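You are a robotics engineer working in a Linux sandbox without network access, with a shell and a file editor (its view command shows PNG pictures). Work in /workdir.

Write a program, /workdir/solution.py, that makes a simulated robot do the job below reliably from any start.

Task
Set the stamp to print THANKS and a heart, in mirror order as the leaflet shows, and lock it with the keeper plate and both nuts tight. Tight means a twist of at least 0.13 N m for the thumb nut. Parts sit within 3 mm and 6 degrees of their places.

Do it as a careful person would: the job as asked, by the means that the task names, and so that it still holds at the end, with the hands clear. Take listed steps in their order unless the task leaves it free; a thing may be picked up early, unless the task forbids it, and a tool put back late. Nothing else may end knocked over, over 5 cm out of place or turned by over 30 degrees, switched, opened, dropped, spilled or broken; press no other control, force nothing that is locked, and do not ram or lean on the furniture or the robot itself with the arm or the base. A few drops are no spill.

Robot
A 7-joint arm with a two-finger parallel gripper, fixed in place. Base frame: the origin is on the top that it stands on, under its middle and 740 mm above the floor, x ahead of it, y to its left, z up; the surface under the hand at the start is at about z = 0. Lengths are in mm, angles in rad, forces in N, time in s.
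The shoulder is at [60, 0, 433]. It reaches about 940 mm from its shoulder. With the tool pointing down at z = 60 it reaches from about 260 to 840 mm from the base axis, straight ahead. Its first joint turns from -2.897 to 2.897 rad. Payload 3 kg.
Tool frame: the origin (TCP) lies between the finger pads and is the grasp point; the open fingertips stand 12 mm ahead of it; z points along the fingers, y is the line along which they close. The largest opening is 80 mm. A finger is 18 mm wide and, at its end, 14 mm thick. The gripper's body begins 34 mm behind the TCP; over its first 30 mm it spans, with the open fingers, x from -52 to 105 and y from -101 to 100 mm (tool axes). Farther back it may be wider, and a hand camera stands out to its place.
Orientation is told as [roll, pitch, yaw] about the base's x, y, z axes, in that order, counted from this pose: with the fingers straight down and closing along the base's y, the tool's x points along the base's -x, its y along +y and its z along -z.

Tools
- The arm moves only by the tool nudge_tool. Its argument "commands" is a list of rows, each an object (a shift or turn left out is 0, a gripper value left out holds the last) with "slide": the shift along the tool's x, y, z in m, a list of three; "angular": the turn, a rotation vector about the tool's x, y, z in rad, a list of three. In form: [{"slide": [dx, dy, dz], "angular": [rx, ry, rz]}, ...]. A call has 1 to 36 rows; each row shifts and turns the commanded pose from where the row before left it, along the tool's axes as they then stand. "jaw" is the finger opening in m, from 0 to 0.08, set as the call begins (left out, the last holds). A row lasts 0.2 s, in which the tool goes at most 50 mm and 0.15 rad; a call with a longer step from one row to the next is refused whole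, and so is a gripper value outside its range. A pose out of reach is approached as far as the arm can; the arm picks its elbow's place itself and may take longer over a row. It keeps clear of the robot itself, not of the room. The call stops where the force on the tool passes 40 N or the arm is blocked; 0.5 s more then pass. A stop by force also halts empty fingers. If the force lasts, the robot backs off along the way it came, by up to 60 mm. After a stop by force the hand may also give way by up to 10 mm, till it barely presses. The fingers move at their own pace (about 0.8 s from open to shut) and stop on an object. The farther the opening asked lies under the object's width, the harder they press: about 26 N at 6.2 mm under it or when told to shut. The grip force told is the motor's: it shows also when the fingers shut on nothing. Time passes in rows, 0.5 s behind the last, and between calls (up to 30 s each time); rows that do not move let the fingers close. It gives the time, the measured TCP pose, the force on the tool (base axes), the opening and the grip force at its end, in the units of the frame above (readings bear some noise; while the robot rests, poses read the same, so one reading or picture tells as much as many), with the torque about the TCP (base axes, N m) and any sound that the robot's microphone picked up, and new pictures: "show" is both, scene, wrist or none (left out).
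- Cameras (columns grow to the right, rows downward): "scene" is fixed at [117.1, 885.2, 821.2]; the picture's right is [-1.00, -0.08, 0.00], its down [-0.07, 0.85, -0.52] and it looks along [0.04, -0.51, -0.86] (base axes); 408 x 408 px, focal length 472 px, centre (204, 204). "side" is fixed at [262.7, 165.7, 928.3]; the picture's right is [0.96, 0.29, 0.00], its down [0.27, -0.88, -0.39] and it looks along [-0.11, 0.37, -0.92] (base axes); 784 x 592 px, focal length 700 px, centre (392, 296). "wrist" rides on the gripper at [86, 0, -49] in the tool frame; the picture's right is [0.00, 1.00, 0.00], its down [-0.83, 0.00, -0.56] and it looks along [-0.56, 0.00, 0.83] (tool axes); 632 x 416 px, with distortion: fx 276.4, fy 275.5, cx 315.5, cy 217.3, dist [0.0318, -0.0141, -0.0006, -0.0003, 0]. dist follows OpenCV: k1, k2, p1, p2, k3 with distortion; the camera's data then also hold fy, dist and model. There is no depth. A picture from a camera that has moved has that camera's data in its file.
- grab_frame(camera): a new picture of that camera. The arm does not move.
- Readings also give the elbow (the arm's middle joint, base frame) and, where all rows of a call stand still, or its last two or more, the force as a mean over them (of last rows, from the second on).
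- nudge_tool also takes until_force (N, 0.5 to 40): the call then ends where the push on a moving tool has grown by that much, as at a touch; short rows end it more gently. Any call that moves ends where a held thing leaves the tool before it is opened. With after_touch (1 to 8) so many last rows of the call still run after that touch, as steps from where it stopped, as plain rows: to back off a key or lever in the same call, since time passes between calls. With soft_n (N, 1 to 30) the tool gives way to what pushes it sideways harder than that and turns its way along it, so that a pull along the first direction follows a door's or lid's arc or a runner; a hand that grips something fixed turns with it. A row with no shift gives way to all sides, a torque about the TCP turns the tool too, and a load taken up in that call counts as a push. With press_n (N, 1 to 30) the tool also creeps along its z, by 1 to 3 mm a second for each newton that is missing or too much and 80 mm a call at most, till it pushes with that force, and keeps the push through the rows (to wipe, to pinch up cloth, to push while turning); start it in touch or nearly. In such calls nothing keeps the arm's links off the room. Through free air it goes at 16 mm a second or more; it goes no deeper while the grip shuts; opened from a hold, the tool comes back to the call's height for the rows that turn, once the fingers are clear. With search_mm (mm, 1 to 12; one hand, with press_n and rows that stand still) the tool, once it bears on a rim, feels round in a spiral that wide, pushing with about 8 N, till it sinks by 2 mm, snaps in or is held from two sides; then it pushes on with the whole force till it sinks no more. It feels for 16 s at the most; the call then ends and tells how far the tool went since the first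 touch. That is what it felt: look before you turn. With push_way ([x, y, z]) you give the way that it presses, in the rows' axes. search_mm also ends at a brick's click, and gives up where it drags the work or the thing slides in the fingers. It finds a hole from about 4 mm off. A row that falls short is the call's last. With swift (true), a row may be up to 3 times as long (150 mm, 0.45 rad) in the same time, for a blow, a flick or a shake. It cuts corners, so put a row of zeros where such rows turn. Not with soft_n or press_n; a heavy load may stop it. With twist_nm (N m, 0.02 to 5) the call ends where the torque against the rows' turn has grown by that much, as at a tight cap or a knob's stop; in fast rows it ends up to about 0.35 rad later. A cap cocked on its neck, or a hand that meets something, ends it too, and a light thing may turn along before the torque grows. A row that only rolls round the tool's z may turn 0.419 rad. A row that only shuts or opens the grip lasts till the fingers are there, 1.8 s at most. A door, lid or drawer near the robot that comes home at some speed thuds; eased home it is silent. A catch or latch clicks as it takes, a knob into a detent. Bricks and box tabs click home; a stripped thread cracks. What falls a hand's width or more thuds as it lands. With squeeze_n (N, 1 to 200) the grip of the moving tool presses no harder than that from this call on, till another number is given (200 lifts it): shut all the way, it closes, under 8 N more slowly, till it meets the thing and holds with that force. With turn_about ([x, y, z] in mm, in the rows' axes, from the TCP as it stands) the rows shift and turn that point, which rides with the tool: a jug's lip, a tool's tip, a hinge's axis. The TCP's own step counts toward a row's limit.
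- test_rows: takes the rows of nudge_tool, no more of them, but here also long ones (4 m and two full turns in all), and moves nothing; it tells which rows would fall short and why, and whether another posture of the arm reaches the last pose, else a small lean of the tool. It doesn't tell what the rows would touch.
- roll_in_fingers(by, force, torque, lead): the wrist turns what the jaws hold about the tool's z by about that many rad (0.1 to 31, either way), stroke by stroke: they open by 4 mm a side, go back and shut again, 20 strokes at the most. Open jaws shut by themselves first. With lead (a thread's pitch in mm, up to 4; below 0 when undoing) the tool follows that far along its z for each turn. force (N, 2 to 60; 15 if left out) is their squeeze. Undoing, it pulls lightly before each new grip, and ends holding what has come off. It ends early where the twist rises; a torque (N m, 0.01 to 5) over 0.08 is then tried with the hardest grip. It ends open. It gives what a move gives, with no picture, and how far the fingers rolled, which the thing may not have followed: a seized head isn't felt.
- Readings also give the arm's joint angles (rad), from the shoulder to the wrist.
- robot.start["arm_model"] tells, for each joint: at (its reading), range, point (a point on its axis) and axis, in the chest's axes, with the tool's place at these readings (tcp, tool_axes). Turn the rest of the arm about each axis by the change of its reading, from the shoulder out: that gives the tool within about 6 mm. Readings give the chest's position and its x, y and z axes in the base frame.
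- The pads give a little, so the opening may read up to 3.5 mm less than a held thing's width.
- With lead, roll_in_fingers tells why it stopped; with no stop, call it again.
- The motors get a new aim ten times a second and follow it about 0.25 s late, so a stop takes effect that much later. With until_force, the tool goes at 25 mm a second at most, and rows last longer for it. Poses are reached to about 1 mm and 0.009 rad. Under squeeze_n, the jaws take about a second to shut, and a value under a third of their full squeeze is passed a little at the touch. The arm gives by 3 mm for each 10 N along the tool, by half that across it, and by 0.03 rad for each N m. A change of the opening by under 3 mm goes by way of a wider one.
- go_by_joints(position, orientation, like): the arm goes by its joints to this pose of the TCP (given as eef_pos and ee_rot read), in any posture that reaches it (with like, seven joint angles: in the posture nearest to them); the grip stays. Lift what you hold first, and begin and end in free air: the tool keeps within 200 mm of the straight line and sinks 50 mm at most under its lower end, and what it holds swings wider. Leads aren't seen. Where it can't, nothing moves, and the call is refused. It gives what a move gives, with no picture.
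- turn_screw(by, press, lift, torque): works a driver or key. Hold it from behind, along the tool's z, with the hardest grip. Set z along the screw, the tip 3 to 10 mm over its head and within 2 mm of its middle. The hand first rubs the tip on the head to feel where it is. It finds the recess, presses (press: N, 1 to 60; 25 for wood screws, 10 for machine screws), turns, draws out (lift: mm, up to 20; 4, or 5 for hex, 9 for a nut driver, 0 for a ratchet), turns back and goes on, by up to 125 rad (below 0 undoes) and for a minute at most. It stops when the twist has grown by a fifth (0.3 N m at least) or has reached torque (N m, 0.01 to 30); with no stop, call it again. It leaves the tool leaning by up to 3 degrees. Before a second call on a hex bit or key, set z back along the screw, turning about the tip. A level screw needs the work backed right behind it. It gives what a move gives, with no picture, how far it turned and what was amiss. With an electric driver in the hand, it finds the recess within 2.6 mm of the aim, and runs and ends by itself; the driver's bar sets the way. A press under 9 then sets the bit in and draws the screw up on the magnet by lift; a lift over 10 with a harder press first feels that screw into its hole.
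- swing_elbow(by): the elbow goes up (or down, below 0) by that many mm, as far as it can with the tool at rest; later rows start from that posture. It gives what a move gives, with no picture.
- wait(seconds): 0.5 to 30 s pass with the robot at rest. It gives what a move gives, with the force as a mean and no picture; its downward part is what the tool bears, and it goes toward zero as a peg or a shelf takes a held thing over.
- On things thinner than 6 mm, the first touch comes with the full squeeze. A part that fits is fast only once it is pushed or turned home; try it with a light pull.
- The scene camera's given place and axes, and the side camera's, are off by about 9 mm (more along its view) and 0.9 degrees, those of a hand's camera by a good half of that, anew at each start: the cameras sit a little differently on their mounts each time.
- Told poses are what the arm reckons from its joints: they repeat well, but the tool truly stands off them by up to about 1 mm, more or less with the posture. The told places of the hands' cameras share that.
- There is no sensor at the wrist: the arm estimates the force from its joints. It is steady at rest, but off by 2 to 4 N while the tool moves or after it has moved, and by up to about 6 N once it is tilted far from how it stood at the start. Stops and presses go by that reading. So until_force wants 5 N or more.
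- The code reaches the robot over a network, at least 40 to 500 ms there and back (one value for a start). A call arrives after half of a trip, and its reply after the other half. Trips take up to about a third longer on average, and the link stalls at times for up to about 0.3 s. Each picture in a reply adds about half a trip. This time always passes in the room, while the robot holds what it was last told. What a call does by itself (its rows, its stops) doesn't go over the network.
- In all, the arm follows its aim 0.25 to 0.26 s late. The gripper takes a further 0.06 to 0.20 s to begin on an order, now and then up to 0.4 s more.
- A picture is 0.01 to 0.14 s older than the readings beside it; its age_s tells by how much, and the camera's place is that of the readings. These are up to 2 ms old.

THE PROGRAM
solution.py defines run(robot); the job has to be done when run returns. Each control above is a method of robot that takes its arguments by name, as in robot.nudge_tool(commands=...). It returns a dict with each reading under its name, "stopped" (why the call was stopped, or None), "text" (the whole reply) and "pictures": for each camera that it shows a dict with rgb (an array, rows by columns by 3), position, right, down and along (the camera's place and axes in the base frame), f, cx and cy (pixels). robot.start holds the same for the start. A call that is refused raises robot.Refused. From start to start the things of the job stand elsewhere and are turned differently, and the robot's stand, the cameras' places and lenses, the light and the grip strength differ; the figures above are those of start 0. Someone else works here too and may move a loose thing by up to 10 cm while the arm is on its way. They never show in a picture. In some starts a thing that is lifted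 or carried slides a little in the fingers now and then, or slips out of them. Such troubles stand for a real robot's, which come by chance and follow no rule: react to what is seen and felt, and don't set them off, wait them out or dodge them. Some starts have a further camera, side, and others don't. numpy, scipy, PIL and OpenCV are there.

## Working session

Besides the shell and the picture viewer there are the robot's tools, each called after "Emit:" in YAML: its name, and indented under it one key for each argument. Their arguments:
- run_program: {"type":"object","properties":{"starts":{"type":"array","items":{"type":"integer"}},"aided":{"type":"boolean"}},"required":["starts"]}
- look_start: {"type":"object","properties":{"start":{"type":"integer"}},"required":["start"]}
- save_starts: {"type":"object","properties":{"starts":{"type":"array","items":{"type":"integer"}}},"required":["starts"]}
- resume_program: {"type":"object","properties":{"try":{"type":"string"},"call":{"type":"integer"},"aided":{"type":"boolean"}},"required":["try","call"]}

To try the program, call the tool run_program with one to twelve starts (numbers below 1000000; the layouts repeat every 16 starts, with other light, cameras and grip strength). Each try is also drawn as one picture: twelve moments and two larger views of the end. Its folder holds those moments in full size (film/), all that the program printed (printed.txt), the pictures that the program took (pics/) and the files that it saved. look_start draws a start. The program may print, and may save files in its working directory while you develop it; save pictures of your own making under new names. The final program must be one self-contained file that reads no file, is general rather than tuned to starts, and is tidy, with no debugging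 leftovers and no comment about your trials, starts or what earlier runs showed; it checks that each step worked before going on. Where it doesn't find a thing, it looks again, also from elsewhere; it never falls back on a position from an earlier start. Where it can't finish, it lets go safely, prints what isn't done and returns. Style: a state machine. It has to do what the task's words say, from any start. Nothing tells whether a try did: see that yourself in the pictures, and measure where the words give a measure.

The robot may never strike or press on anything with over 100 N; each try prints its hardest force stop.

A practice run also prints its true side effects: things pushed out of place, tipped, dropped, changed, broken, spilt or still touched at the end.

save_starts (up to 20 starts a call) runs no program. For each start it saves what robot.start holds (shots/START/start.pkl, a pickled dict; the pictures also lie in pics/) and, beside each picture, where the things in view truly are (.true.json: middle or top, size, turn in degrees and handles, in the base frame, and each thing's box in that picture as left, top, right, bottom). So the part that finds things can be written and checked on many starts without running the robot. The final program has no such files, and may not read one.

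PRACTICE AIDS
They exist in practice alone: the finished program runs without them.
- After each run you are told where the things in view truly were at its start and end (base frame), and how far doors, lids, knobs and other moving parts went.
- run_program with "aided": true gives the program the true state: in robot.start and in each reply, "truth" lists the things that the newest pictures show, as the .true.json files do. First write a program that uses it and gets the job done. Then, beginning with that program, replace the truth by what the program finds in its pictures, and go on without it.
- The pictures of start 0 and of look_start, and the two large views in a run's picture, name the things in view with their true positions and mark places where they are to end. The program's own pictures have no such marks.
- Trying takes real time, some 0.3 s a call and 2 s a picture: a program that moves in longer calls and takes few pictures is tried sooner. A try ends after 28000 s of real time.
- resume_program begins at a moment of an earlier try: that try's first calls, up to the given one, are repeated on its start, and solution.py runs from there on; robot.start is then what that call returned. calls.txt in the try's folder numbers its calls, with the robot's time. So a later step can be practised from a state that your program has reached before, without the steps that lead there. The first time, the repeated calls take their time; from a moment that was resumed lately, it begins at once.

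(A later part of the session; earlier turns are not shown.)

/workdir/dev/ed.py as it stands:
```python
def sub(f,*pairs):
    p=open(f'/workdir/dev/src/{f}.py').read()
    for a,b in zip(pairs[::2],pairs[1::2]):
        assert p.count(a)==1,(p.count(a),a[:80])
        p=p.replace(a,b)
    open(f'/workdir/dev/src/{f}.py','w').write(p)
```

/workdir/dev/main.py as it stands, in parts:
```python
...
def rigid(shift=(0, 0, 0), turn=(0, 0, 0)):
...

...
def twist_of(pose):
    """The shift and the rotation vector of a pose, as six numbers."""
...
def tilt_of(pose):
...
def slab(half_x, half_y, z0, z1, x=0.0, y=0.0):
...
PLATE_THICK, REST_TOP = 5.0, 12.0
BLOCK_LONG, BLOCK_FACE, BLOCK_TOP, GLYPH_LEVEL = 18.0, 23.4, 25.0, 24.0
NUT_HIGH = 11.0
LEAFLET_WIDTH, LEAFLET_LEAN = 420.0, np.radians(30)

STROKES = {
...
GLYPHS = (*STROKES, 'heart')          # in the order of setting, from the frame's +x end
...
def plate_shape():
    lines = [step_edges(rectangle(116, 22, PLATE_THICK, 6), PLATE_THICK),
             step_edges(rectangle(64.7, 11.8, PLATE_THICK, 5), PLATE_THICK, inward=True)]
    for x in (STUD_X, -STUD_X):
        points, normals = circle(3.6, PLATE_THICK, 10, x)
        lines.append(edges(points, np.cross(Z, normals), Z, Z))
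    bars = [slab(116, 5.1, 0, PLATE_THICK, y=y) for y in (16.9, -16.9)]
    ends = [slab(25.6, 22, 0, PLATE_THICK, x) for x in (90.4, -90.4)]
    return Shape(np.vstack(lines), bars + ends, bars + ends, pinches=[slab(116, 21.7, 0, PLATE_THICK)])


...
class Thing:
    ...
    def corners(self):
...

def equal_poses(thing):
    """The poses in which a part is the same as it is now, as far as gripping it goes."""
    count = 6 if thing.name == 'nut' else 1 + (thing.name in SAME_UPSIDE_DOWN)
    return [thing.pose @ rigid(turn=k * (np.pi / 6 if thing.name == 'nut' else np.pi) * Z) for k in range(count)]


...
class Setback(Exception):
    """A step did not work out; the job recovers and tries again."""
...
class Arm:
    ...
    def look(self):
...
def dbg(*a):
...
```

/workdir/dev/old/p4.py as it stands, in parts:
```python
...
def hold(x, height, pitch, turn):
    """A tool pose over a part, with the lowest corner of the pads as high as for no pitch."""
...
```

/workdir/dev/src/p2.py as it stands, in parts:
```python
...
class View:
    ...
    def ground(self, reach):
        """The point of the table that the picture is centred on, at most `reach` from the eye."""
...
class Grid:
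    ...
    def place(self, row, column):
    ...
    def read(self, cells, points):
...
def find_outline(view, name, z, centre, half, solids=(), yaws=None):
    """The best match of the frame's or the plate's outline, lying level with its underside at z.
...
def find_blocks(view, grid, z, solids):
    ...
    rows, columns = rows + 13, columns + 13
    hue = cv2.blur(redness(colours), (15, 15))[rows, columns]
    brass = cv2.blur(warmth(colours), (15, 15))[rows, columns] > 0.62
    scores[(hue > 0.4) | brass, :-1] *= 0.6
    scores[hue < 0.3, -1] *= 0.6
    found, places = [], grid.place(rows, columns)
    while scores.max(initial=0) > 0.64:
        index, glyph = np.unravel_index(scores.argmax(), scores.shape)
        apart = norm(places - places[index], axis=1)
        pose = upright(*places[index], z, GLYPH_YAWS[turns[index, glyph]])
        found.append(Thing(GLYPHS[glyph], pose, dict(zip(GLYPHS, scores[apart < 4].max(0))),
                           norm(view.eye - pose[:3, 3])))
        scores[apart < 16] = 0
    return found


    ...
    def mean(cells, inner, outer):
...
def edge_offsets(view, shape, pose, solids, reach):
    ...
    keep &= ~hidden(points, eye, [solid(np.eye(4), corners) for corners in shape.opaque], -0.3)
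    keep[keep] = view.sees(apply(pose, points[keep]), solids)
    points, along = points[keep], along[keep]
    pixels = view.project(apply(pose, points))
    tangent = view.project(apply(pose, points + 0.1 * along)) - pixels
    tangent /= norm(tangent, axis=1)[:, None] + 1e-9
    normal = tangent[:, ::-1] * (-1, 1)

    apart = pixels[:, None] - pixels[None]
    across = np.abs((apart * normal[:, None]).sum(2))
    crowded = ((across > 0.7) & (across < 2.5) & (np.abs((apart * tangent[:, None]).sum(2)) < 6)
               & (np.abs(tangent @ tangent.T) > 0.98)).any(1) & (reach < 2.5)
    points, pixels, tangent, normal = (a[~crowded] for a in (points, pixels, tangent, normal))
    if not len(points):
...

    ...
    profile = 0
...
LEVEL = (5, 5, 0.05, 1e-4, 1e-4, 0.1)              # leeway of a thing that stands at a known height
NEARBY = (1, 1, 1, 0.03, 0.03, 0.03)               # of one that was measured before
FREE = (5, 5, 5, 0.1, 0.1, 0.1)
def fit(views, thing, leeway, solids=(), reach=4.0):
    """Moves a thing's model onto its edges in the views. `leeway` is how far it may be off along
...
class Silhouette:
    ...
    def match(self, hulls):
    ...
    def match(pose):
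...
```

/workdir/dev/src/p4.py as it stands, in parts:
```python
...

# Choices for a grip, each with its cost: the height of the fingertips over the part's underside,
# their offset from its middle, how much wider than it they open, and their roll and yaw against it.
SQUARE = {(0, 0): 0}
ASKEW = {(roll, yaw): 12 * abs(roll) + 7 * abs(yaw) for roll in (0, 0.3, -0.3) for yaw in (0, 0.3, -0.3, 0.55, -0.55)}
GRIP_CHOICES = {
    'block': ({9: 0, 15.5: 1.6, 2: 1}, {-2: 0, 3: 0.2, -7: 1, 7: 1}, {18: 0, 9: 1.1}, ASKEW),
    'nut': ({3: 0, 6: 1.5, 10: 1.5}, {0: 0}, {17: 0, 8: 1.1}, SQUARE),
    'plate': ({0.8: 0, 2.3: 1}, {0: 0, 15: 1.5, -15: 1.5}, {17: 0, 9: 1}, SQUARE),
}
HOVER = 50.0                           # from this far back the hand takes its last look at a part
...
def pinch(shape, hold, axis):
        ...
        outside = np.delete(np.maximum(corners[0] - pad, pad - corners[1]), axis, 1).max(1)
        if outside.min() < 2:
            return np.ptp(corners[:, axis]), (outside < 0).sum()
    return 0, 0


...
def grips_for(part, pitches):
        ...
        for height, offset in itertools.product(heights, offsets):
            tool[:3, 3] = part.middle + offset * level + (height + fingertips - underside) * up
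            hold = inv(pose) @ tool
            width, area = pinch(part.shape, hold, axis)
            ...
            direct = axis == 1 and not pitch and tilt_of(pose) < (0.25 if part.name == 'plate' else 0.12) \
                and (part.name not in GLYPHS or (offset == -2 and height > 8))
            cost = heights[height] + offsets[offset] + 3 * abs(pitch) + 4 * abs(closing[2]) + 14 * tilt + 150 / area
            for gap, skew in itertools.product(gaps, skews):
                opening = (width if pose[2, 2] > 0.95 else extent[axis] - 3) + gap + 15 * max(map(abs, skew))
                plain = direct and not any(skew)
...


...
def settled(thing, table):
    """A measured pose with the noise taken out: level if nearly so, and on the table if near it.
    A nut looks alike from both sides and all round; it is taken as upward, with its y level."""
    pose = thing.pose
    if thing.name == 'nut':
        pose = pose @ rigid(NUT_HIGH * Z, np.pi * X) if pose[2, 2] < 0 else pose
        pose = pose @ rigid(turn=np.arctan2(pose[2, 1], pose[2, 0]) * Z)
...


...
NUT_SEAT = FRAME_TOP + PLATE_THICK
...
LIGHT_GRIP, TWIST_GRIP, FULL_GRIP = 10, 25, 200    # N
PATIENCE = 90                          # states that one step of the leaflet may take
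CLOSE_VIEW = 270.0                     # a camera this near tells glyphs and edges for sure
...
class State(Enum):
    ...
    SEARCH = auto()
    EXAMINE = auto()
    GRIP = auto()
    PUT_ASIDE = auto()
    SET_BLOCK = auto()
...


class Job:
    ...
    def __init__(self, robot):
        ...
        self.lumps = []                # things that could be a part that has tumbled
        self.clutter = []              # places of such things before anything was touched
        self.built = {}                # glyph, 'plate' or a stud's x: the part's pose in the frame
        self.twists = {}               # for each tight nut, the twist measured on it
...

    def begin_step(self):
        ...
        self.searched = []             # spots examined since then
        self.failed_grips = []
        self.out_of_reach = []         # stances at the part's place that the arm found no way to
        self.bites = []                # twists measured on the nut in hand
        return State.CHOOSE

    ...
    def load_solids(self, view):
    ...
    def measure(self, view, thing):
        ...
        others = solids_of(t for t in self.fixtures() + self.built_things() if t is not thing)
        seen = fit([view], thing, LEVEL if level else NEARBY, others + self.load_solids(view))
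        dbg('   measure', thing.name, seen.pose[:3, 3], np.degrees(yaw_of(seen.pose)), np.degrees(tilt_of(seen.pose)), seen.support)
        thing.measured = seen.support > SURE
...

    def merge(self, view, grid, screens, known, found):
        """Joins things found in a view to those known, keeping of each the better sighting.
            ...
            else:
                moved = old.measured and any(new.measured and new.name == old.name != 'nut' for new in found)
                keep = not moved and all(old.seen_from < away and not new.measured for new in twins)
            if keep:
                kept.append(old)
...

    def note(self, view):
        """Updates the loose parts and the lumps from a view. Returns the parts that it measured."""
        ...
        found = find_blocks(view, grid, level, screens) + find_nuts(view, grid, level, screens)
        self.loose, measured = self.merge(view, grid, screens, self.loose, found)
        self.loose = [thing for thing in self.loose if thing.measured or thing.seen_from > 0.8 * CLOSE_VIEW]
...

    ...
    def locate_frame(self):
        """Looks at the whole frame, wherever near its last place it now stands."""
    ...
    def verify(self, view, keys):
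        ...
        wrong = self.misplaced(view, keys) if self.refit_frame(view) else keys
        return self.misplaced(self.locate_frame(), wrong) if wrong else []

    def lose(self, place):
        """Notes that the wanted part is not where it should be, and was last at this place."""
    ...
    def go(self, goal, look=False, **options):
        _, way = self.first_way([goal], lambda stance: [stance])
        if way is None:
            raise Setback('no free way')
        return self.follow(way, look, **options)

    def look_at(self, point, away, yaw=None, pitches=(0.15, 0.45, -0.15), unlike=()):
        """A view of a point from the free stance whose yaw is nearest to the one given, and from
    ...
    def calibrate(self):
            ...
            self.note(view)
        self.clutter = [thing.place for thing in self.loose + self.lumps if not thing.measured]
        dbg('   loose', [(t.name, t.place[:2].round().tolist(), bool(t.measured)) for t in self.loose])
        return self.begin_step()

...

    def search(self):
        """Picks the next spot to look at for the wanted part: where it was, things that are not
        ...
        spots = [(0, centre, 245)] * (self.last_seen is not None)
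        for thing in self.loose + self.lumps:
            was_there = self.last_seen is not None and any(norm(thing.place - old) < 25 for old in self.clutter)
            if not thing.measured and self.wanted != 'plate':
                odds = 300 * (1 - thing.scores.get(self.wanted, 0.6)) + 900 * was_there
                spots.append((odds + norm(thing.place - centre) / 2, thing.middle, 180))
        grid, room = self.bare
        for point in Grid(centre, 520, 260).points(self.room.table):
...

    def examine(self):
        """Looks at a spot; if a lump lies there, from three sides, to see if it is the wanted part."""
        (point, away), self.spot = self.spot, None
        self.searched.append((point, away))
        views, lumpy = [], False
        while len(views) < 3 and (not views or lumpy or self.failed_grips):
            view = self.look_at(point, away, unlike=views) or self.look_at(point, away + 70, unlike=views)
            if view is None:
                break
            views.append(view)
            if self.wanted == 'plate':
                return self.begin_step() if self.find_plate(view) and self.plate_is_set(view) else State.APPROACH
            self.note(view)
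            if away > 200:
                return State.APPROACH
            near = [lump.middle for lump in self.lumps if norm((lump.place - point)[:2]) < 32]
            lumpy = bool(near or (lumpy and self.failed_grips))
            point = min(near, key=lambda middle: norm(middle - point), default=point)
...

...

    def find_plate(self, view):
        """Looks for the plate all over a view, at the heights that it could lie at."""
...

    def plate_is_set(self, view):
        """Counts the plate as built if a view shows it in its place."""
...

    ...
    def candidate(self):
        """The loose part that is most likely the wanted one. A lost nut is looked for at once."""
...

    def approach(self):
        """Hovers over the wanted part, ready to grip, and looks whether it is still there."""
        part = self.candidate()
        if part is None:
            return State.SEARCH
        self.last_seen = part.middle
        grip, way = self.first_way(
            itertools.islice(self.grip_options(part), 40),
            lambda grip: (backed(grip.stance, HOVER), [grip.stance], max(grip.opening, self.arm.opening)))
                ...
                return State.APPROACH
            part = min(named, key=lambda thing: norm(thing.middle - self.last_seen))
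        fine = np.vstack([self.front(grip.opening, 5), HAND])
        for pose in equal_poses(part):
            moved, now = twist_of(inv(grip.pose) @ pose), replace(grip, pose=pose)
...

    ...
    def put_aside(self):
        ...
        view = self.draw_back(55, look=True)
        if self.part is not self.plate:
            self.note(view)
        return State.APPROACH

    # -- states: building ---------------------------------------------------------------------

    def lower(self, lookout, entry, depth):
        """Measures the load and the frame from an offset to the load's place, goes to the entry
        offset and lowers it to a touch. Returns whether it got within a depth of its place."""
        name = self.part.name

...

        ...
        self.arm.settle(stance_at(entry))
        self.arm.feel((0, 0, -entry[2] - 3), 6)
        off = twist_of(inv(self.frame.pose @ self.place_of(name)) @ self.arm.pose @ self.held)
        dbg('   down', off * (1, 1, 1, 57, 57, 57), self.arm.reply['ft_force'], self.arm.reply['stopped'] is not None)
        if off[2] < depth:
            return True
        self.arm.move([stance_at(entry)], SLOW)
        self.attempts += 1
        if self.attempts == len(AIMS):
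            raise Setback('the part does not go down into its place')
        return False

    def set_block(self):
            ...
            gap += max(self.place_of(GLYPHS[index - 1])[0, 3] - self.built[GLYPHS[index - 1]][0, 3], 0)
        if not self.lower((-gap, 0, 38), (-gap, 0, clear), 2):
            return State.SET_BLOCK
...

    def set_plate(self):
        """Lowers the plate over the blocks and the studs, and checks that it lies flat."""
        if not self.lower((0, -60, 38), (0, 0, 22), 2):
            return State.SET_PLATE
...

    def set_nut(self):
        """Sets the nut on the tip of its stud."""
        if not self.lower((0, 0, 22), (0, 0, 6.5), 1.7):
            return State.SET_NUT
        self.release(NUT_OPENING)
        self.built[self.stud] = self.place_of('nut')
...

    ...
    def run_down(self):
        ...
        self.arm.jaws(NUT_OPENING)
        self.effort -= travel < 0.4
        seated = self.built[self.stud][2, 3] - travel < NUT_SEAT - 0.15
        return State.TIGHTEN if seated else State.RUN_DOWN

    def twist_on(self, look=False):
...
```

```bash
cd /workdir/dev; python3 - <<'E'
from ed import sub
sub('p1','''pinches=[slab(116, 21.7, 0, PLATE_THICK)])''','''pinches=[slab(116, 21.7, 0, PLATE_THICK), *bars])''',
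'''def equal_poses(thing):''','''def apart(first, second):
    """How far two places are from each other along the table."""
    return norm((first - second)[:2])


def equal_poses(thing):''',
'''NUT_HIGH = 11.0
''','''NUT_HIGH = 11.0
NUT_OVER = rigid(NUT_HIGH * Z, np.pi * X)          # turns a nut over
''')
sub('p4',
'''# Choices for a grip, each with its cost: the height of the fingertips over the part's underside,
# their offset from its middle, how much wider than it they open, and their roll and yaw against it.
''','''# Choices for a grip, each with its cost: the height of the fingertips over the part's underside,
# their offset from its middle (across and along their closing), how much wider than the part they
# open, and their roll and yaw against it.
''',
'''({9: 0, 15.5: 1.6, 2: 1}, {-2: 0, 3: 0.2, -7: 1, 7: 1}, {18: 0, 9: 1.1}, ASKEW),''',
'''({9: 0, 16: 1.6, 2: 1}, {(-2, 0): 0, (3, 0): 0.2, (-7, 0): 1, (7, 0): 1}, {18: 0, 9: 1.1}, ASKEW),''',
'''({3: 0, 6: 1.5, 10: 1.5}, {0: 0}, {17''','''({3: 0, 6: 1.5, 10: 1.5}, {(0, 0): 0}, {17''',
'''    'plate': ({0.8: 0, 2.3: 1}, {0: 0, 15: 1.5, -15: 1.5}, {17: 0, 9: 1}, SQUARE),
''','''    'plate': ({0.8: 0, 2.3: 1}, {(x, y): abs(x) / 10 for x in (0, 15, -15, 35, -35) for y in (0, 16.9, -16.9)},
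              {14: 0, 8: 1}, SQUARE),
''',
'''        if outside.min() < 2:
''','''        if outside.min() < 2 and abs(corners[:, axis].mean() - hold[axis, 3]) < 4:
''',
'''            tool[:3, 3] = part.middle + offset * level + (height + fingertips - underside) * up
''','''            tool[:3, 3] = part.middle + np.dot(offset, (level, closing)) + (height + fingertips - underside) * up
''',
'''                and (part.name not in GLYPHS or (offset == -2 and height > 8))
''','''                and (offset == (-2, 0) and height > 8 if part.name in GLYPHS else not offset[1])
            passed = extent[axis] - 3 if part.name in GLYPHS and pose[2, 2] < 0.95 else width
''',
'''(width if pose[2, 2] > 0.95 else extent[axis] - 3) + gap''','''passed + gap''',
'''    A nut looks alike from both sides and all round; it is taken as upward, with its y level."""''',
'''    A nut looks alike from both sides and all round; it is taken as upward, with its y level."""''',
'''pose @ rigid(NUT_HIGH * Z, np.pi * X) if''','''pose @ NUT_OVER if''',
'''PATIENCE = 90  ''','''PATIENCE = 160 ''',
'''    EXAMINE = auto()
''','''    EXAMINE = auto()
    FIND_PLATE = auto()
''',
'''        self.clutter = []              # places of such things before anything was touched
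''','',
'''        self.failed_grips = []
        self.out_of''','''        self.there_before = [thing.place for thing in self.loose + self.lumps]
        self.failed_grips = []
        self.out_of''',
'''        self.bites = []                # twists measured on the nut in hand
''','''        self.heights = []              # of the nut in hand, before each stroke
        self.bites = []                # twists measured on it
''',
'''        self.clutter = [thing.place for thing in self.loose + self.lumps if not thing.measured]
''','',
'''        seen = fit([view], thing, LEVEL if level else NEARBY, others + self.load_solids(view))
''','''        seen = max((fit([view], thing, leeway, others + self.load_solids(view), reach)
                    for leeway, reach in ([(LEVEL, 4)] if level else [(NEARBY, 4), (3 * np.array(NEARBY), 9)])),
                   key=lambda seen: seen.support)
''',
'''                moved = old.measured and any(new.measured and new.name == old.name != 'nut' for new in found)
                keep = not moved and all(old.seen_from < away and not new.measured for new in twins)
''','''                keep = all(old.seen_from < away and not new.measured for new in twins)
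''',
'''        self.loose, measured = self.merge(''','''        found = [thing for thing in found if thing.name not in self.built]
        self.loose, measured = self.merge(''',
'''        for thing in self.loose + self.lumps:
            was_there = self.last_seen is not None and any(norm(thing.place - old) < 25 for old in self.clutter)
            if not thing.measured and self.wanted != 'plate':
                odds = 300 * (1 - thing.scores.get(self.wanted, 0.6)) + 900 * was_there
                spots.append((odds + norm(thing.place - centre) / 2, thing.middle, 180))
''','''        for thing in self.suspects() * (self.wanted != 'plate'):
            unlikely = self.last_seen is not None and not self.is_new(thing)
            odds = 300 * (1 - thing.scores.get(self.wanted, 0.6)) + 900 * unlikely
            spots.append((odds + norm(thing.place - centre) / 2, thing.middle, 180))
''',
'''    def search(self):''','''    def is_new(self, thing):
        return all(apart(thing.place, place) > 25 for place in self.there_before)

    def suspects(self):
        """Things that could be the wanted part in some odd pose."""
        return self.lumps + [thing for thing in self.loose
                             if not thing.measured or (thing.name != self.wanted and self.is_new(thing))]

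    def search(self):''',
'''        self.searched.append((point, away))
        views, lumpy = [], False
        while len(views) < 3 and (not views or lumpy or self.failed_grips):
            view = self.look_at(point, away, unlike=views) or self.look_at(point, away + 70, unlike=views)
            if view is None:
                break
            views.append(view)
            if self.wanted == 'plate':
                return self.begin_step() if self.find_plate(view) and self.plate_is_set(view) else State.APPROACH
            self.note(view)
            if away > 200:
                return State.APPROACH
            near = [lump.middle for lump in self.lumps if norm((lump.place - point)[:2]) < 32]
''','''        self.searched.append((point, away))
        views, lumpy = [], False
        while len(views) < 3 and (not views or lumpy or self.failed_grips) and self.add_view(views, point, away):
            if self.wanted == 'plate':
                self.plate.measured = False
                return State.FIND_PLATE
            self.note(views[-1])
            if away > 200:
                return State.APPROACH
            near = [thing.middle for thing in self.suspects() if apart(thing.place, point) < 32]
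''',
'''    def examine(self):''','''    def add_view(self, views, point, away):
        """Adds a view of a point from a new side; false if the hand gets nowhere to see it."""
        view = self.look_at(point, away, unlike=views) or self.look_at(point, away + 70, unlike=views)
        views += [view] * (view is not None)
        return view is not None

    def examine(self):''',
'''        part = self.candidate()
        if part is None:
            return State.SEARCH
        self.last_seen = part.middle
''','''        part = self.candidate()
        if part is None:
            return State.SEARCH
        self.orient(part)
        self.last_seen = part.middle
''',
'''        if way is None:
            raise Setback('no grip has room')
''','''        if way is None:
            self.spot = part.middle, 180
            raise Setback('no grip has room')
''',
'''            part = min(named, key=lambda thing: norm(thing.middle - self.last_seen))
''','''            part = min(named, key=lambda thing: norm(thing.middle - self.last_seen))
            self.orient(part)
''',
'''    def approach(self):''','''    def orient(self, part):
        """The faces of a nut look alike; which is its top follows from how it was last let go."""
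        last = self.part
        if part.name == 'nut' == last.name and apart(part.middle, last.middle) < 60 \\
                and part.pose[:3, 2] @ last.pose[:3, 2] < 0:
            part.pose = part.pose @ NUT_OVER

    def approach(self):''',
'''        if self.part is not self.plate:
            self.note(view)
        return State.APPROACH
''','''        if self.part is not self.plate:
            self.note(view)
        self.spot = (self.last_seen, 180) if tilt_of(self.part.pose) > 0.7 else None
        return State.APPROACH if self.spot is None else State.EXAMINE
''',
'''        offset and lowers it to a touch. Returns whether it got within a depth of its place."""''',
'''        offset and lowers it to a touch. Returns its height over its place, or None if it did not
        get down to a depth and has to be tried again."""''',
'''            self.locate_frame()
            return False
''','''            self.locate_frame()
            return None
''','''-entry[2] - 3), 6)''','''-entry[2] - 6), 6)''',
'''        if off[2] < depth:
            return True
''','''        if off[2] < depth:
            return off[2]
''','''go down into its place')
        return False
''','''go down into its place')
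        return None
''',
'''        if not self.lower((-gap, 0, 38), (-gap, 0, clear), 2):''','''        if self.lower((-gap, 0, 38), (-gap, 0, clear), 3.7) is None:''',
'''        if not self.lower((0, -60, 38), (0, 0, 22), 2):''','''        if self.lower((0, -60, 38), (0, 0, 22), 3) is None:''',
'''        """Sets the nut on the tip of its stud."""
        if not self.lower((0, 0, 22), (0, 0, 6.5), 1.7):
            return State.SET_NUT
''','''        """Sets the nut on its stud. One that slides down without meeting the thread is turned over."""
        height = self.lower((0, 0, 22), (0, 0, 7), 1.9)
        if height is None:
            return State.SET_NUT
        if height < -3.5:
            self.held = self.held @ NUT_OVER
            raise Setback('the nut does not take the thread this way up')
''',
'''        self.effort -= travel < 0.4
        seated = self.built[self.stud][2, 3] - travel < NUT_SEAT - 0.15
        return State.TIGHTEN if seated else State.RUN_DOWN
''','''        self.heights.append(self.built[self.stud][2, 3] - NUT_SEAT)
        stalled = len(self.heights) > 2 and self.heights[-3] - self.heights[-1] < 0.7 * travel
        self.effort += 8 * stalled
        return State.TIGHTEN if self.heights[-1] < (2 if stalled else travel - 0.15) else State.RUN_DOWN
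''')
p=open('src/p4.py').read()
a=p.index('    def find_plate(self, view):'); b=p.index('    def plate_is_set(self, view):')
p=p[:a]+'''    def find_plate(self):
        """Looks for the plate's outline in the present view, then measures it from three sides,
        for it may lie at any height and lean on something."""
        view, screens = self.arm.look(), self.room.screens
        matches = [find_outline(view, 'plate', self.room.table + level, view.ground(500), 220, screens)
                   for level in (REST_TOP, 0, BLOCK_TOP)]
        score, pose = max(matches, key=lambda match: match[0])
        views = []
        while score > 0.45 and len(views) < 3 and self.add_view(views, pose[:3, 3], 230):
            pass
        if views:
            leans = [rigid(turn=(roll, pitch, 0)) for roll in (0, 0.3, -0.3) for pitch in (0, 0.1, -0.1)]
            seen = max((fit(views, Thing('plate', pose @ lean), FREE, screens, reach=12)
                        for _, pose in matches for lean in leans), key=lambda seen: seen.support)
            dbg('   plate?', score, twist_of(seen.pose), np.degrees(tilt_of(seen.pose)), seen.support)
            if seen.support > 0.55:
                self.plate.pose, self.plate.measured = settled(Thing('plate', seen.pose), self.room.table), True
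                return self.begin_step() if self.plate_is_set(views[-1]) else State.APPROACH
        return State.SEARCH

'''+p[b:]
import re
p=re.sub(r'norm\(\((\w+\.\w+) - ([\w.]+)\)\[:2\]\)',r'apart(\1, \2)',p)
p=p.replace("        last = self.part\n        if part.name == 'nut' == last.name and","        last = self.part or part\n        if part.name == 'nut' == last.name and")
open('src/p4.py','w').write(p)
E
grep -n "apart\b" src/p2.py; sed -i 's/apart = norm(places/away = norm(places/; s/scores\[apart </scores[away </g; s/apart = pixels\[:, None\]/spans = pixels[:, None]/; s/(apart \* /(spans * /g' src/p2.py; grep -n "apart" src/*.py | cut -c1-150; python3 t21.py 019_start1 2>&1 | tail -12
```

```text
196:        apart = norm(places - places[index], axis=1)
198:        found.append(Thing(GLYPHS[glyph], pose, dict(zip(GLYPHS, scores[apart < 4].max(0))),
200:        scores[apart < 16] = 0
255:    apart = pixels[:, None] - pixels[None]
256:    across = np.abs((apart * normal[:, None]).sum(2))
257:    crowded = ((across > 0.7) & (across < 2.5) & (np.abs((apart * tangent[:, None]).sum(2)) < 6)
src/p1.py:314:def apart(first, second):
src/p3.py:49:    """Stances from after the start up to the goal, at most a step and a turn apart."""
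src/p4.py:241:            twins = [new for new in found if apart(new.middle, old.middle) < 17]
src/p4.py:265:        self.lumps = [lump for lump in lumps if all(apart(lump.middle, t.middle) > 17 for t in self.loose)]
src/p4.py:503:        return all(apart(thing.place, place) > 25 for place in self.there_before)
src/p4.py:547:            near = [thing.middle for thing in self.suspects() if apart(thing.place, point) < 32]
src/p4.py:557:        self.loose = [thing for thing in self.loose if apart(thing.middle, point) > 17]
src/p4.py:566:            self.lumps = [lump for lump in self.lumps if apart(lump.middle, part.middle) > 25]
src/p4.py:652:        if part.name == 'nut' == last.name and apart(part.middle, last.middle) < 60 \
src/p4.py:681:            if not named and any(apart(lump.middle, part.middle) < 25 for lump in self.lumps):
src/p4.py:940:        apart; the twist is greatest there, so there it is measured and there the fingers let go."""
019_start1 lumps [[1, 228]] ['S', 'H', 'N', 'nut', 'A', 'T'] 3.8
    T:i12.4 k(0, 0.55) | H:i8.9 p-0.12 | A:D0.6 | N:D0.6 | K:i9.5 p-0.25 | S:D0.6 | heart:D0.6 | plate:D2.1 | nut:D1.0
```

```bash
cd /workdir && wc -l dev/src/*.py && cat dev/mk.sh && cat dev/src/p3.py
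```

```text
   338 dev/src/p1.py
   503 dev/src/p2.py
   293 dev/src/p3.py
  1015 dev/src/p4.py
  2149 total
#!/bin/bash
# mk.sh: dev build; mk.sh final: no debug lines; mk.sh resume RUN CALL [experiment.py]: dev build that starts from a snapshot
cd /workdir
if [ "$1" = final ]; then cat dev/src/p?.py | grep -v '^\s*dbg(' > solution.py
else cat dev/src/p?.py dev/hook.py > solution.py; fi
if [ "$1" = stress ]; then echo "STRESS = $2; STRESS_SEED = ${3:-0}" >> solution.py; cat dev/stress.py >> solution.py; fi
if [ "$1" = resume ]; then python3 - "$2" "$3" "$4" <<'PY'
import sys,glob,pickle,zlib,base64
d=glob.glob(f'/workdir/runs/{sys.argv[1]}*')[0]
snap=[s for s in pickle.load(open(d+'/snaps.pkl','rb')) if s['call']<=int(sys.argv[2])][-1]
if snap['call']!=int(sys.argv[2]): snap['call']=int(sys.argv[2]); snap['aim']=None
snap['camera'].pop('maps',None)
s=open('/workdir/solution.py').read().replace('#RESUME#','RESUME = '+repr(base64.b64encode(zlib.compress(pickle.dumps(snap)))))
if sys.argv[3]: s+='\n'+open(sys.argv[3]).read()
open('/workdir/solution.py','w').write(s); print('resume',d,snap['call'],snap['state'])
PY
fi
python3 -m py_compile solution.py && wc -l solution.py
# ---------------------------------------------------------------------------------------------
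# Moving the arm
# ---------------------------------------------------------------------------------------------

SHOULDER = np.array([60.0, 0.0, 433.0])
WRIST_REACH = (240.0, 711.0)           # from the shoulder
YAW_RANGE = (-1.9, 3.45)               # of the tool, counted from its azimuth
TRAVEL_LEVEL = 46.0                    # above all that lies on the table
NO_WALL_WITHIN = 520.0                 # of the shoulder
BRISK, CARRYING, SLOW = 45.0, 24.0, 10.0           # mm for each row
STILL = {'slide': [0, 0, 0]}
PLAIN_POSTURE = np.array([0, 0.1, 0, 2.2, 0, 0.84, 0])
PLAY = np.array([1.2] * 3 + [0.012] * 3)           # between the pose aimed at and the one reached

HAND = np.vstack([box_points(corners, 26) for corners in (
    box((-28, 28), (-102, 102), (-105, -34)), box((-53, 0), (-30, 30), (-105, -34)),
    box((30, 110), (-24, 24), (-95, -38)))])
LINK_RADII = np.array([48, 48, 55, 55, 45, 48, 60, 65, 65])
ROBOT_BODY = [solid(np.eye(4), box((-210, 146), (-150, 215), (70, 100))),
              solid(np.eye(4), slab(32, 32, 70, 900, -155, 172))]


class Setback(Exception):
    """A step did not work out; the job recovers and tries again."""


def azimuth(place):
    return np.arctan2(place[1] - SHOULDER[1], place[0] - SHOULDER[0])


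def stance_of(pose, middle=None):
    """A tool pose as a stance, with the yaw near `middle`, or else where the last joint allows."""
    turn = pose[:3, :3] @ FINGERS_DOWN
    middle = azimuth(pose[:3, 3]) + np.mean(YAW_RANGE) if middle is None else middle
    return np.r_[pose[:3, 3], np.arctan2(turn[2, 1], turn[2, 2]), -np.arcsin(turn[2, 0]),
                 middle + wrap(yaw_of(turn) - middle)]


def raised(stance, by):
    return stance + (0, 0, by, 0, 0, 0)


def backed(stance, by):
    """The stance drawn back along the fingers."""
    return np.r_[stance[:3] - by * pose_of(stance)[:3, 2], stance[3:]]


def between(start, goal, step, turn):
    """Stances from after the start up to the goal, at most a step and a turn apart."""
    count = max(norm(goal[:3] - start[:3]) / step, norm(goal[3:] - start[3:]) / turn, 1e-6)
    return list(np.linspace(start, goal, int(np.ceil(count)) + 1)[1:])


def spread(way, step, turn):
    return [stance for a, b in zip(way, way[1:]) for stance in between(a, b, step, turn)]


class Skeleton:
    """The arm's joints and links."""

    def __init__(self, reading):
        model = reading['arm_model']
        self.zero, self.ranges, self.axes = (np.array(model[key]) for key in ('at', 'range', 'axis'))
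        self.points = np.array(model['point']) + reading['chest position']
        self.tool = rigid(np.array(model['tcp']) + reading['chest position'])
        self.tool[:3, :3] = np.transpose(model['tool_axes'])

    def chain(self, joints):
        """A point on each joint's axis, each axis, and the tool's pose."""
        moved, points, axes = np.eye(4), [], []
        for point, axis, angle in zip(self.points, self.axes, joints - self.zero):
            points.append(apply(moved, point))
            axes.append(moved[:3, :3] @ axis)
            turn = rigid(turn=angle * axis)
            turn[:3, 3] = point - turn[:3, :3] @ point
            moved = moved @ turn
        return np.array(points), np.array(axes), moved @ self.tool

    def balls(self, joints):
        """The middles of balls, of LINK_RADII, that cover the links."""
        points, axes, _ = self.chain(joints)
        wrist, forearm, side = points[4], -axes[4], axes[5]
        return np.array([points[6] - 35 * axes[6], points[6] + 50 * axes[6], wrist, wrist + 75 * side,
                         wrist + 100 * forearm + 75 * side, wrist + 190 * forearm + 50 * side,
                         wrist + 280 * forearm, points[3] + 55 * axes[3], points[3] - 55 * axes[3]])

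    def foresee(self, joints, stances):
        """The joint angles that follow stances by the least motion, as the arm does."""
        path = [joints]
        for goal in map(pose_of, stances):
            points, axes, tool = self.chain(path[-1])
            miss = np.r_[(goal - tool)[:3, 3] / 1000, cv2.Rodrigues(goal[:3, :3] @ tool[:3, :3].T)[0].ravel()]
            slopes = np.c_[np.cross(axes, tool[:3, 3] - points) / 1000, axes]
            path.append(path[-1] + slopes @ np.linalg.solve(slopes.T @ slopes + 1e-5 * np.eye(6), miss))

    def is_free(self, path, room, floor):
        """Whether, along a path of joint angles, the joints stay in range and the links come no
        nearer to things than `floor`, or than they are at its start."""
        spares = np.minimum(path - self.ranges[:, 0], self.ranges[:, 1] - path).min(1)
        balls = np.array([self.balls(joints) for joints in path])
        return spares.min() > min(0.05, spares[0] - 0.01) \
            and room.gap(balls, LINK_RADII) > min(floor, room.gap(balls[0], LINK_RADII)) - 3


class Arm:
    """Turns stances into rows for the robot, and keeps its readings."""

    def __init__(self, robot):
        self.robot = robot
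        self.camera, self.skeleton = Camera(robot.start), Skeleton(robot.start)
        self.read(robot.start)
        self.aim = self.stance

    def read(self, reply):
        self.reply, self.opening = reply, reply['grip_width']
        self.pose = pose_of(np.r_[reply['eef_pos'], reply['ee_rot']])
        self.joints = q = np.array(reply['joint angles'])
        self.stance = stance_of(self.pose, q[0] + q[2] * np.cos(q[1]) - q[4] * np.cos(q[5]) - q[6])

    def rows(self, stances):
        """The robot takes slides in tenths of a mm, so each row makes up for the last one's rounding."""
        pose, rows = pose_of(self.aim), []
        for stance in stances:
            step = twist_of(inv(pose) @ pose_of(stance))
            slide, turn = step[:3].round(1), step[3:]
            rows.append({'slide': (slide / 1000).tolist(), 'angular': turn.tolist()})
            pose = pose @ rigid(slide, turn)
        return rows

    def nudge(self, stances, rests=0, **options):
        """One call of the robot. Returns None, or why it ended early."""
        self.read(self.robot.nudge_tool(commands=self.rows(stances) + [STILL] * rests, **options))
        stop = self.reply['stopped'] or next((key for key in self.reply if 'out of reach' in key), None)
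        goal = self.stance if stop else stances[-1] if stances else self.aim
        self.aim = np.clip(goal, self.stance - PLAY, self.stance + PLAY)
        return stop

    def move(self, way, step=BRISK, look=False, turn=0.14, **options):
        """Goes through the stances of a way that should be free; returns a view if asked to."""
        stances = spread([self.aim, *way], step, turn)
        for calls_left in range((len(stances) - 1) // 34, -1, -1):
            some, stances = stances[:34], stances[34:]
            last = {'show': 'wrist'} if look and not calls_left else {}
            stop = self.nudge(some, rests=int(not calls_left), **options, **last)
            if stop:
                raise Setback(stop)
        return View(self.camera, self.reply) if look else None

    def settle(self, goal, within=0.55):
        """Goes to a nearby stance and trims away what it stands off."""
        self.move([goal], SLOW)
        allowed = np.array([within] * 2 + [max(within, 0.7)] + [0.006] * 3)
        for _ in range(3):
            off = goal - self.stance
            if (np.abs(off) <= allowed).all():
                break
            self.move([self.aim + 0.7 * off * (np.abs(off) > allowed)], SLOW)

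    def feel(self, shift, force):
        """Moves by a shift of up to 90 mm, but stops at a touch. Returns whether it touched."""
        stop = self.nudge(between(self.aim, self.aim + np.r_[shift, 0, 0, 0], 2.5, 1)[:36], until_force=force)
        if stop and 'force' not in stop:
            raise Setback(stop)
        return bool(stop)

    def jaws(self, opening, **options):
        self.nudge([], rests=1, jaw=min(opening, 80) / 1000, **options)

    def look(self):
        self.nudge([], rests=1, show='wrist')
        return View(self.camera, self.reply)

    def can_follow(self, way, room, floor):
        """Whether the whole arm gets along a way."""
        path = self.skeleton.foresee(self.joints, spread([self.stance, *way], 22, 0.08))
        if not self.skeleton.is_free(path, room, floor):
            return False
        try:
            verdict = self.robot.test_rows(commands=self.rows(spread([self.aim, *way], 150, 0.6)[:36]))
        except self.robot.Refused:
            return False
        return not any('fall short' in key for key in verdict)

    def unwind(self, room, front):
        """Takes the arm by its joints, in short hops, toward its plain posture high over the
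        table. Returns false if it is about there already, or if there is no room for that."""
        if norm(self.joints[3:6] - PLAIN_POSTURE[3:6]) < 0.6:
            return False
        bearing, floor = azimuth(self.stance), min(room.slack(self.stance, front), 0) - 3
        for aside, turn in itertools.product((0, 0.3, -0.3, 0.6, -0.6), (0, 0.8, -0.8)):
            last_joint = np.clip(bearing - self.stance[5], -2.6, 1.1) + turn
            path = np.linspace(self.joints, PLAIN_POSTURE + (bearing + aside, 0, 0, 0, 0, 0, last_joint), 41)
            stances = [stance_of(self.skeleton.chain(joints)[2]) for joints in path]
            if self.skeleton.is_free(path, room, 0) and all(
                    room.slack(s, front) > floor and room.lifted(s, front)[2] < s[2] + 8 for s in stances):
                return sum(map(self.hop, stances[8::8], path[8::8])) > 0
        return False

    def hop(self, stance, joints):
        """Goes by the joints to a stance, if the robot finds a way there."""
        try:
            self.read(self.robot.go_by_joints(position=stance[:3].tolist(), orientation=wrap(stance[3:]).tolist(),
                                              like=joints.tolist()))
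        except self.robot.Refused:
            return False
        self.aim = self.stance
        if self.reply['stopped']:
            raise Setback(self.reply['stopped'])
        return True


class Room:
    """What the arm has to keep clear of."""

    def __init__(self):
        self.leaflets = []             # (pose, left end, right end)
        self.margin = 28.0             # kept from the leaflets
        self.table = 0.0               # its height
        self.outline = None            # a solid over the table as far as it was seen

    @property
    def solids(self):
        return [leaflet_solid(*leaflet) for leaflet in self.leaflets]

    @property
    def screens(self):
        """The leaflets and the robot, a little enlarged: nothing is looked for behind these."""
        return grown(self.solids + ROBOT_BODY, 6)

    def gap(self, middles, radii):
        """How far balls are clear of the leaflets and of the table's far edges. A wall may or may
        not stand at such an edge, so reaching over it counts for less."""
        radii, middles = np.broadcast_to(radii, middles.shape[:-1]).ravel(), middles.reshape(-1, 3)
        gaps = distance(middles, self.solids) - radii - self.margin
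        if self.outline is not None:
            near = NO_WALL_WITHIN - norm((middles - SHOULDER)[:, :2], axis=1)
            gaps = np.minimum(gaps, np.maximum(-distance(middles, [self.outline]) - radii, near) / 6)
        return gaps.min()

    def slack(self, stance, front):
        """By how much a stance is clear of the room, the robot and the ends of its reach.
        `front` holds points of the fingers and their load, in the tool frame."""
        pose = pose_of(stance)
        place, axis = pose[:3, 3], pose[:3, 2]
        neck = place - 207 * axis
        inward = SHOULDER - neck - axis * (axis @ (SHOULDER - neck))
        wrist = neck + 88 * inward / norm(inward)
        hand = apply(pose, np.vstack([HAND, front]))
        links = np.array([place - 135 * axis, neck, wrist])
        reach, turn = norm(wrist - SHOULDER), stance[5] - azimuth(place)
        rigid_limits = min(distance(hand, ROBOT_BODY).min() - 4,
                           (distance(links, ROBOT_BODY) - (45, 45, 55)).min(),
                           hand[:len(HAND), 2].min() - self.table - 4, hand[:, 2].min() - self.table + 0.5,
                           reach - WRIST_REACH[0], WRIST_REACH[1] - reach,
                           300 * min(turn - YAW_RANGE[0], YAW_RANGE[1] - turn))
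        return min(self.gap(hand, 0), self.gap(links, (48, 55, 70)), 10 * rigid_limits)

    def lifted(self, stance, front):
        """The stance, raised if need be until hand and load pass over what lies on the table."""
        lowest = apply(pose_of(stance), np.vstack([HAND, front]))[:, 2].min()
        return raised(stance, max(self.table + TRAVEL_LEVEL - lowest, 0))

    def ways(self, start, goal, front):
        """Ways from the start to the goal that are free, the plainer ones first. Only near its
        ends may a way be as tight as they are."""
        first, last = self.lifted(start, front), self.lifted(goal, front)
        ends = [(end[:2], min(self.slack(end, front), 0)) for end in (start, goal, first, last)]

        def is_free(stance):
            floor = min(0, *(slack * (1 - norm(stance[:2] - end) / 120) for end, slack in ends))
            return self.slack(stance, front) > floor - 1.5 and self.lifted(stance, front)[2] < stance[2] + 6

        def drawn_in(stance, radius):
            return np.r_[SHOULDER[:2] + radius * heading(azimuth(stance))[:2], stance[2], 0, 0, stance[5]]

        def turned(stance, like):
            return np.r_[stance[:3], like[3:]]

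        for level in (0, 120, 200, 310, 360):
            a, b = (raised(stance, max(level - stance[2], 0)) for stance in (first, last))
            middles = [[], [turned(b, a)], [turned(a, b)]]
            for radius in (460, 380, 560):
                half = drawn_in((a + b) / 2, radius)
                middles += [[half], [drawn_in(a, radius), drawn_in(b, radius)], [turned(half, a), turned(half, b)]]
            for middle in middles:
                middle = [self.lifted(stance, front) for stance in middle]
                slanting, square = [first, *middle, last], [first, a, *middle, b, last]
                for way in [square, slanting][:1 + bool(level and middle)]:
                    steps = spread(way, 20, 0.15)
                    if all(map(is_free, steps[::4] + steps)):
                        yield [s for s, before in zip([*way, goal], [start, *way]) if (s != before).any()] or [goal]
```

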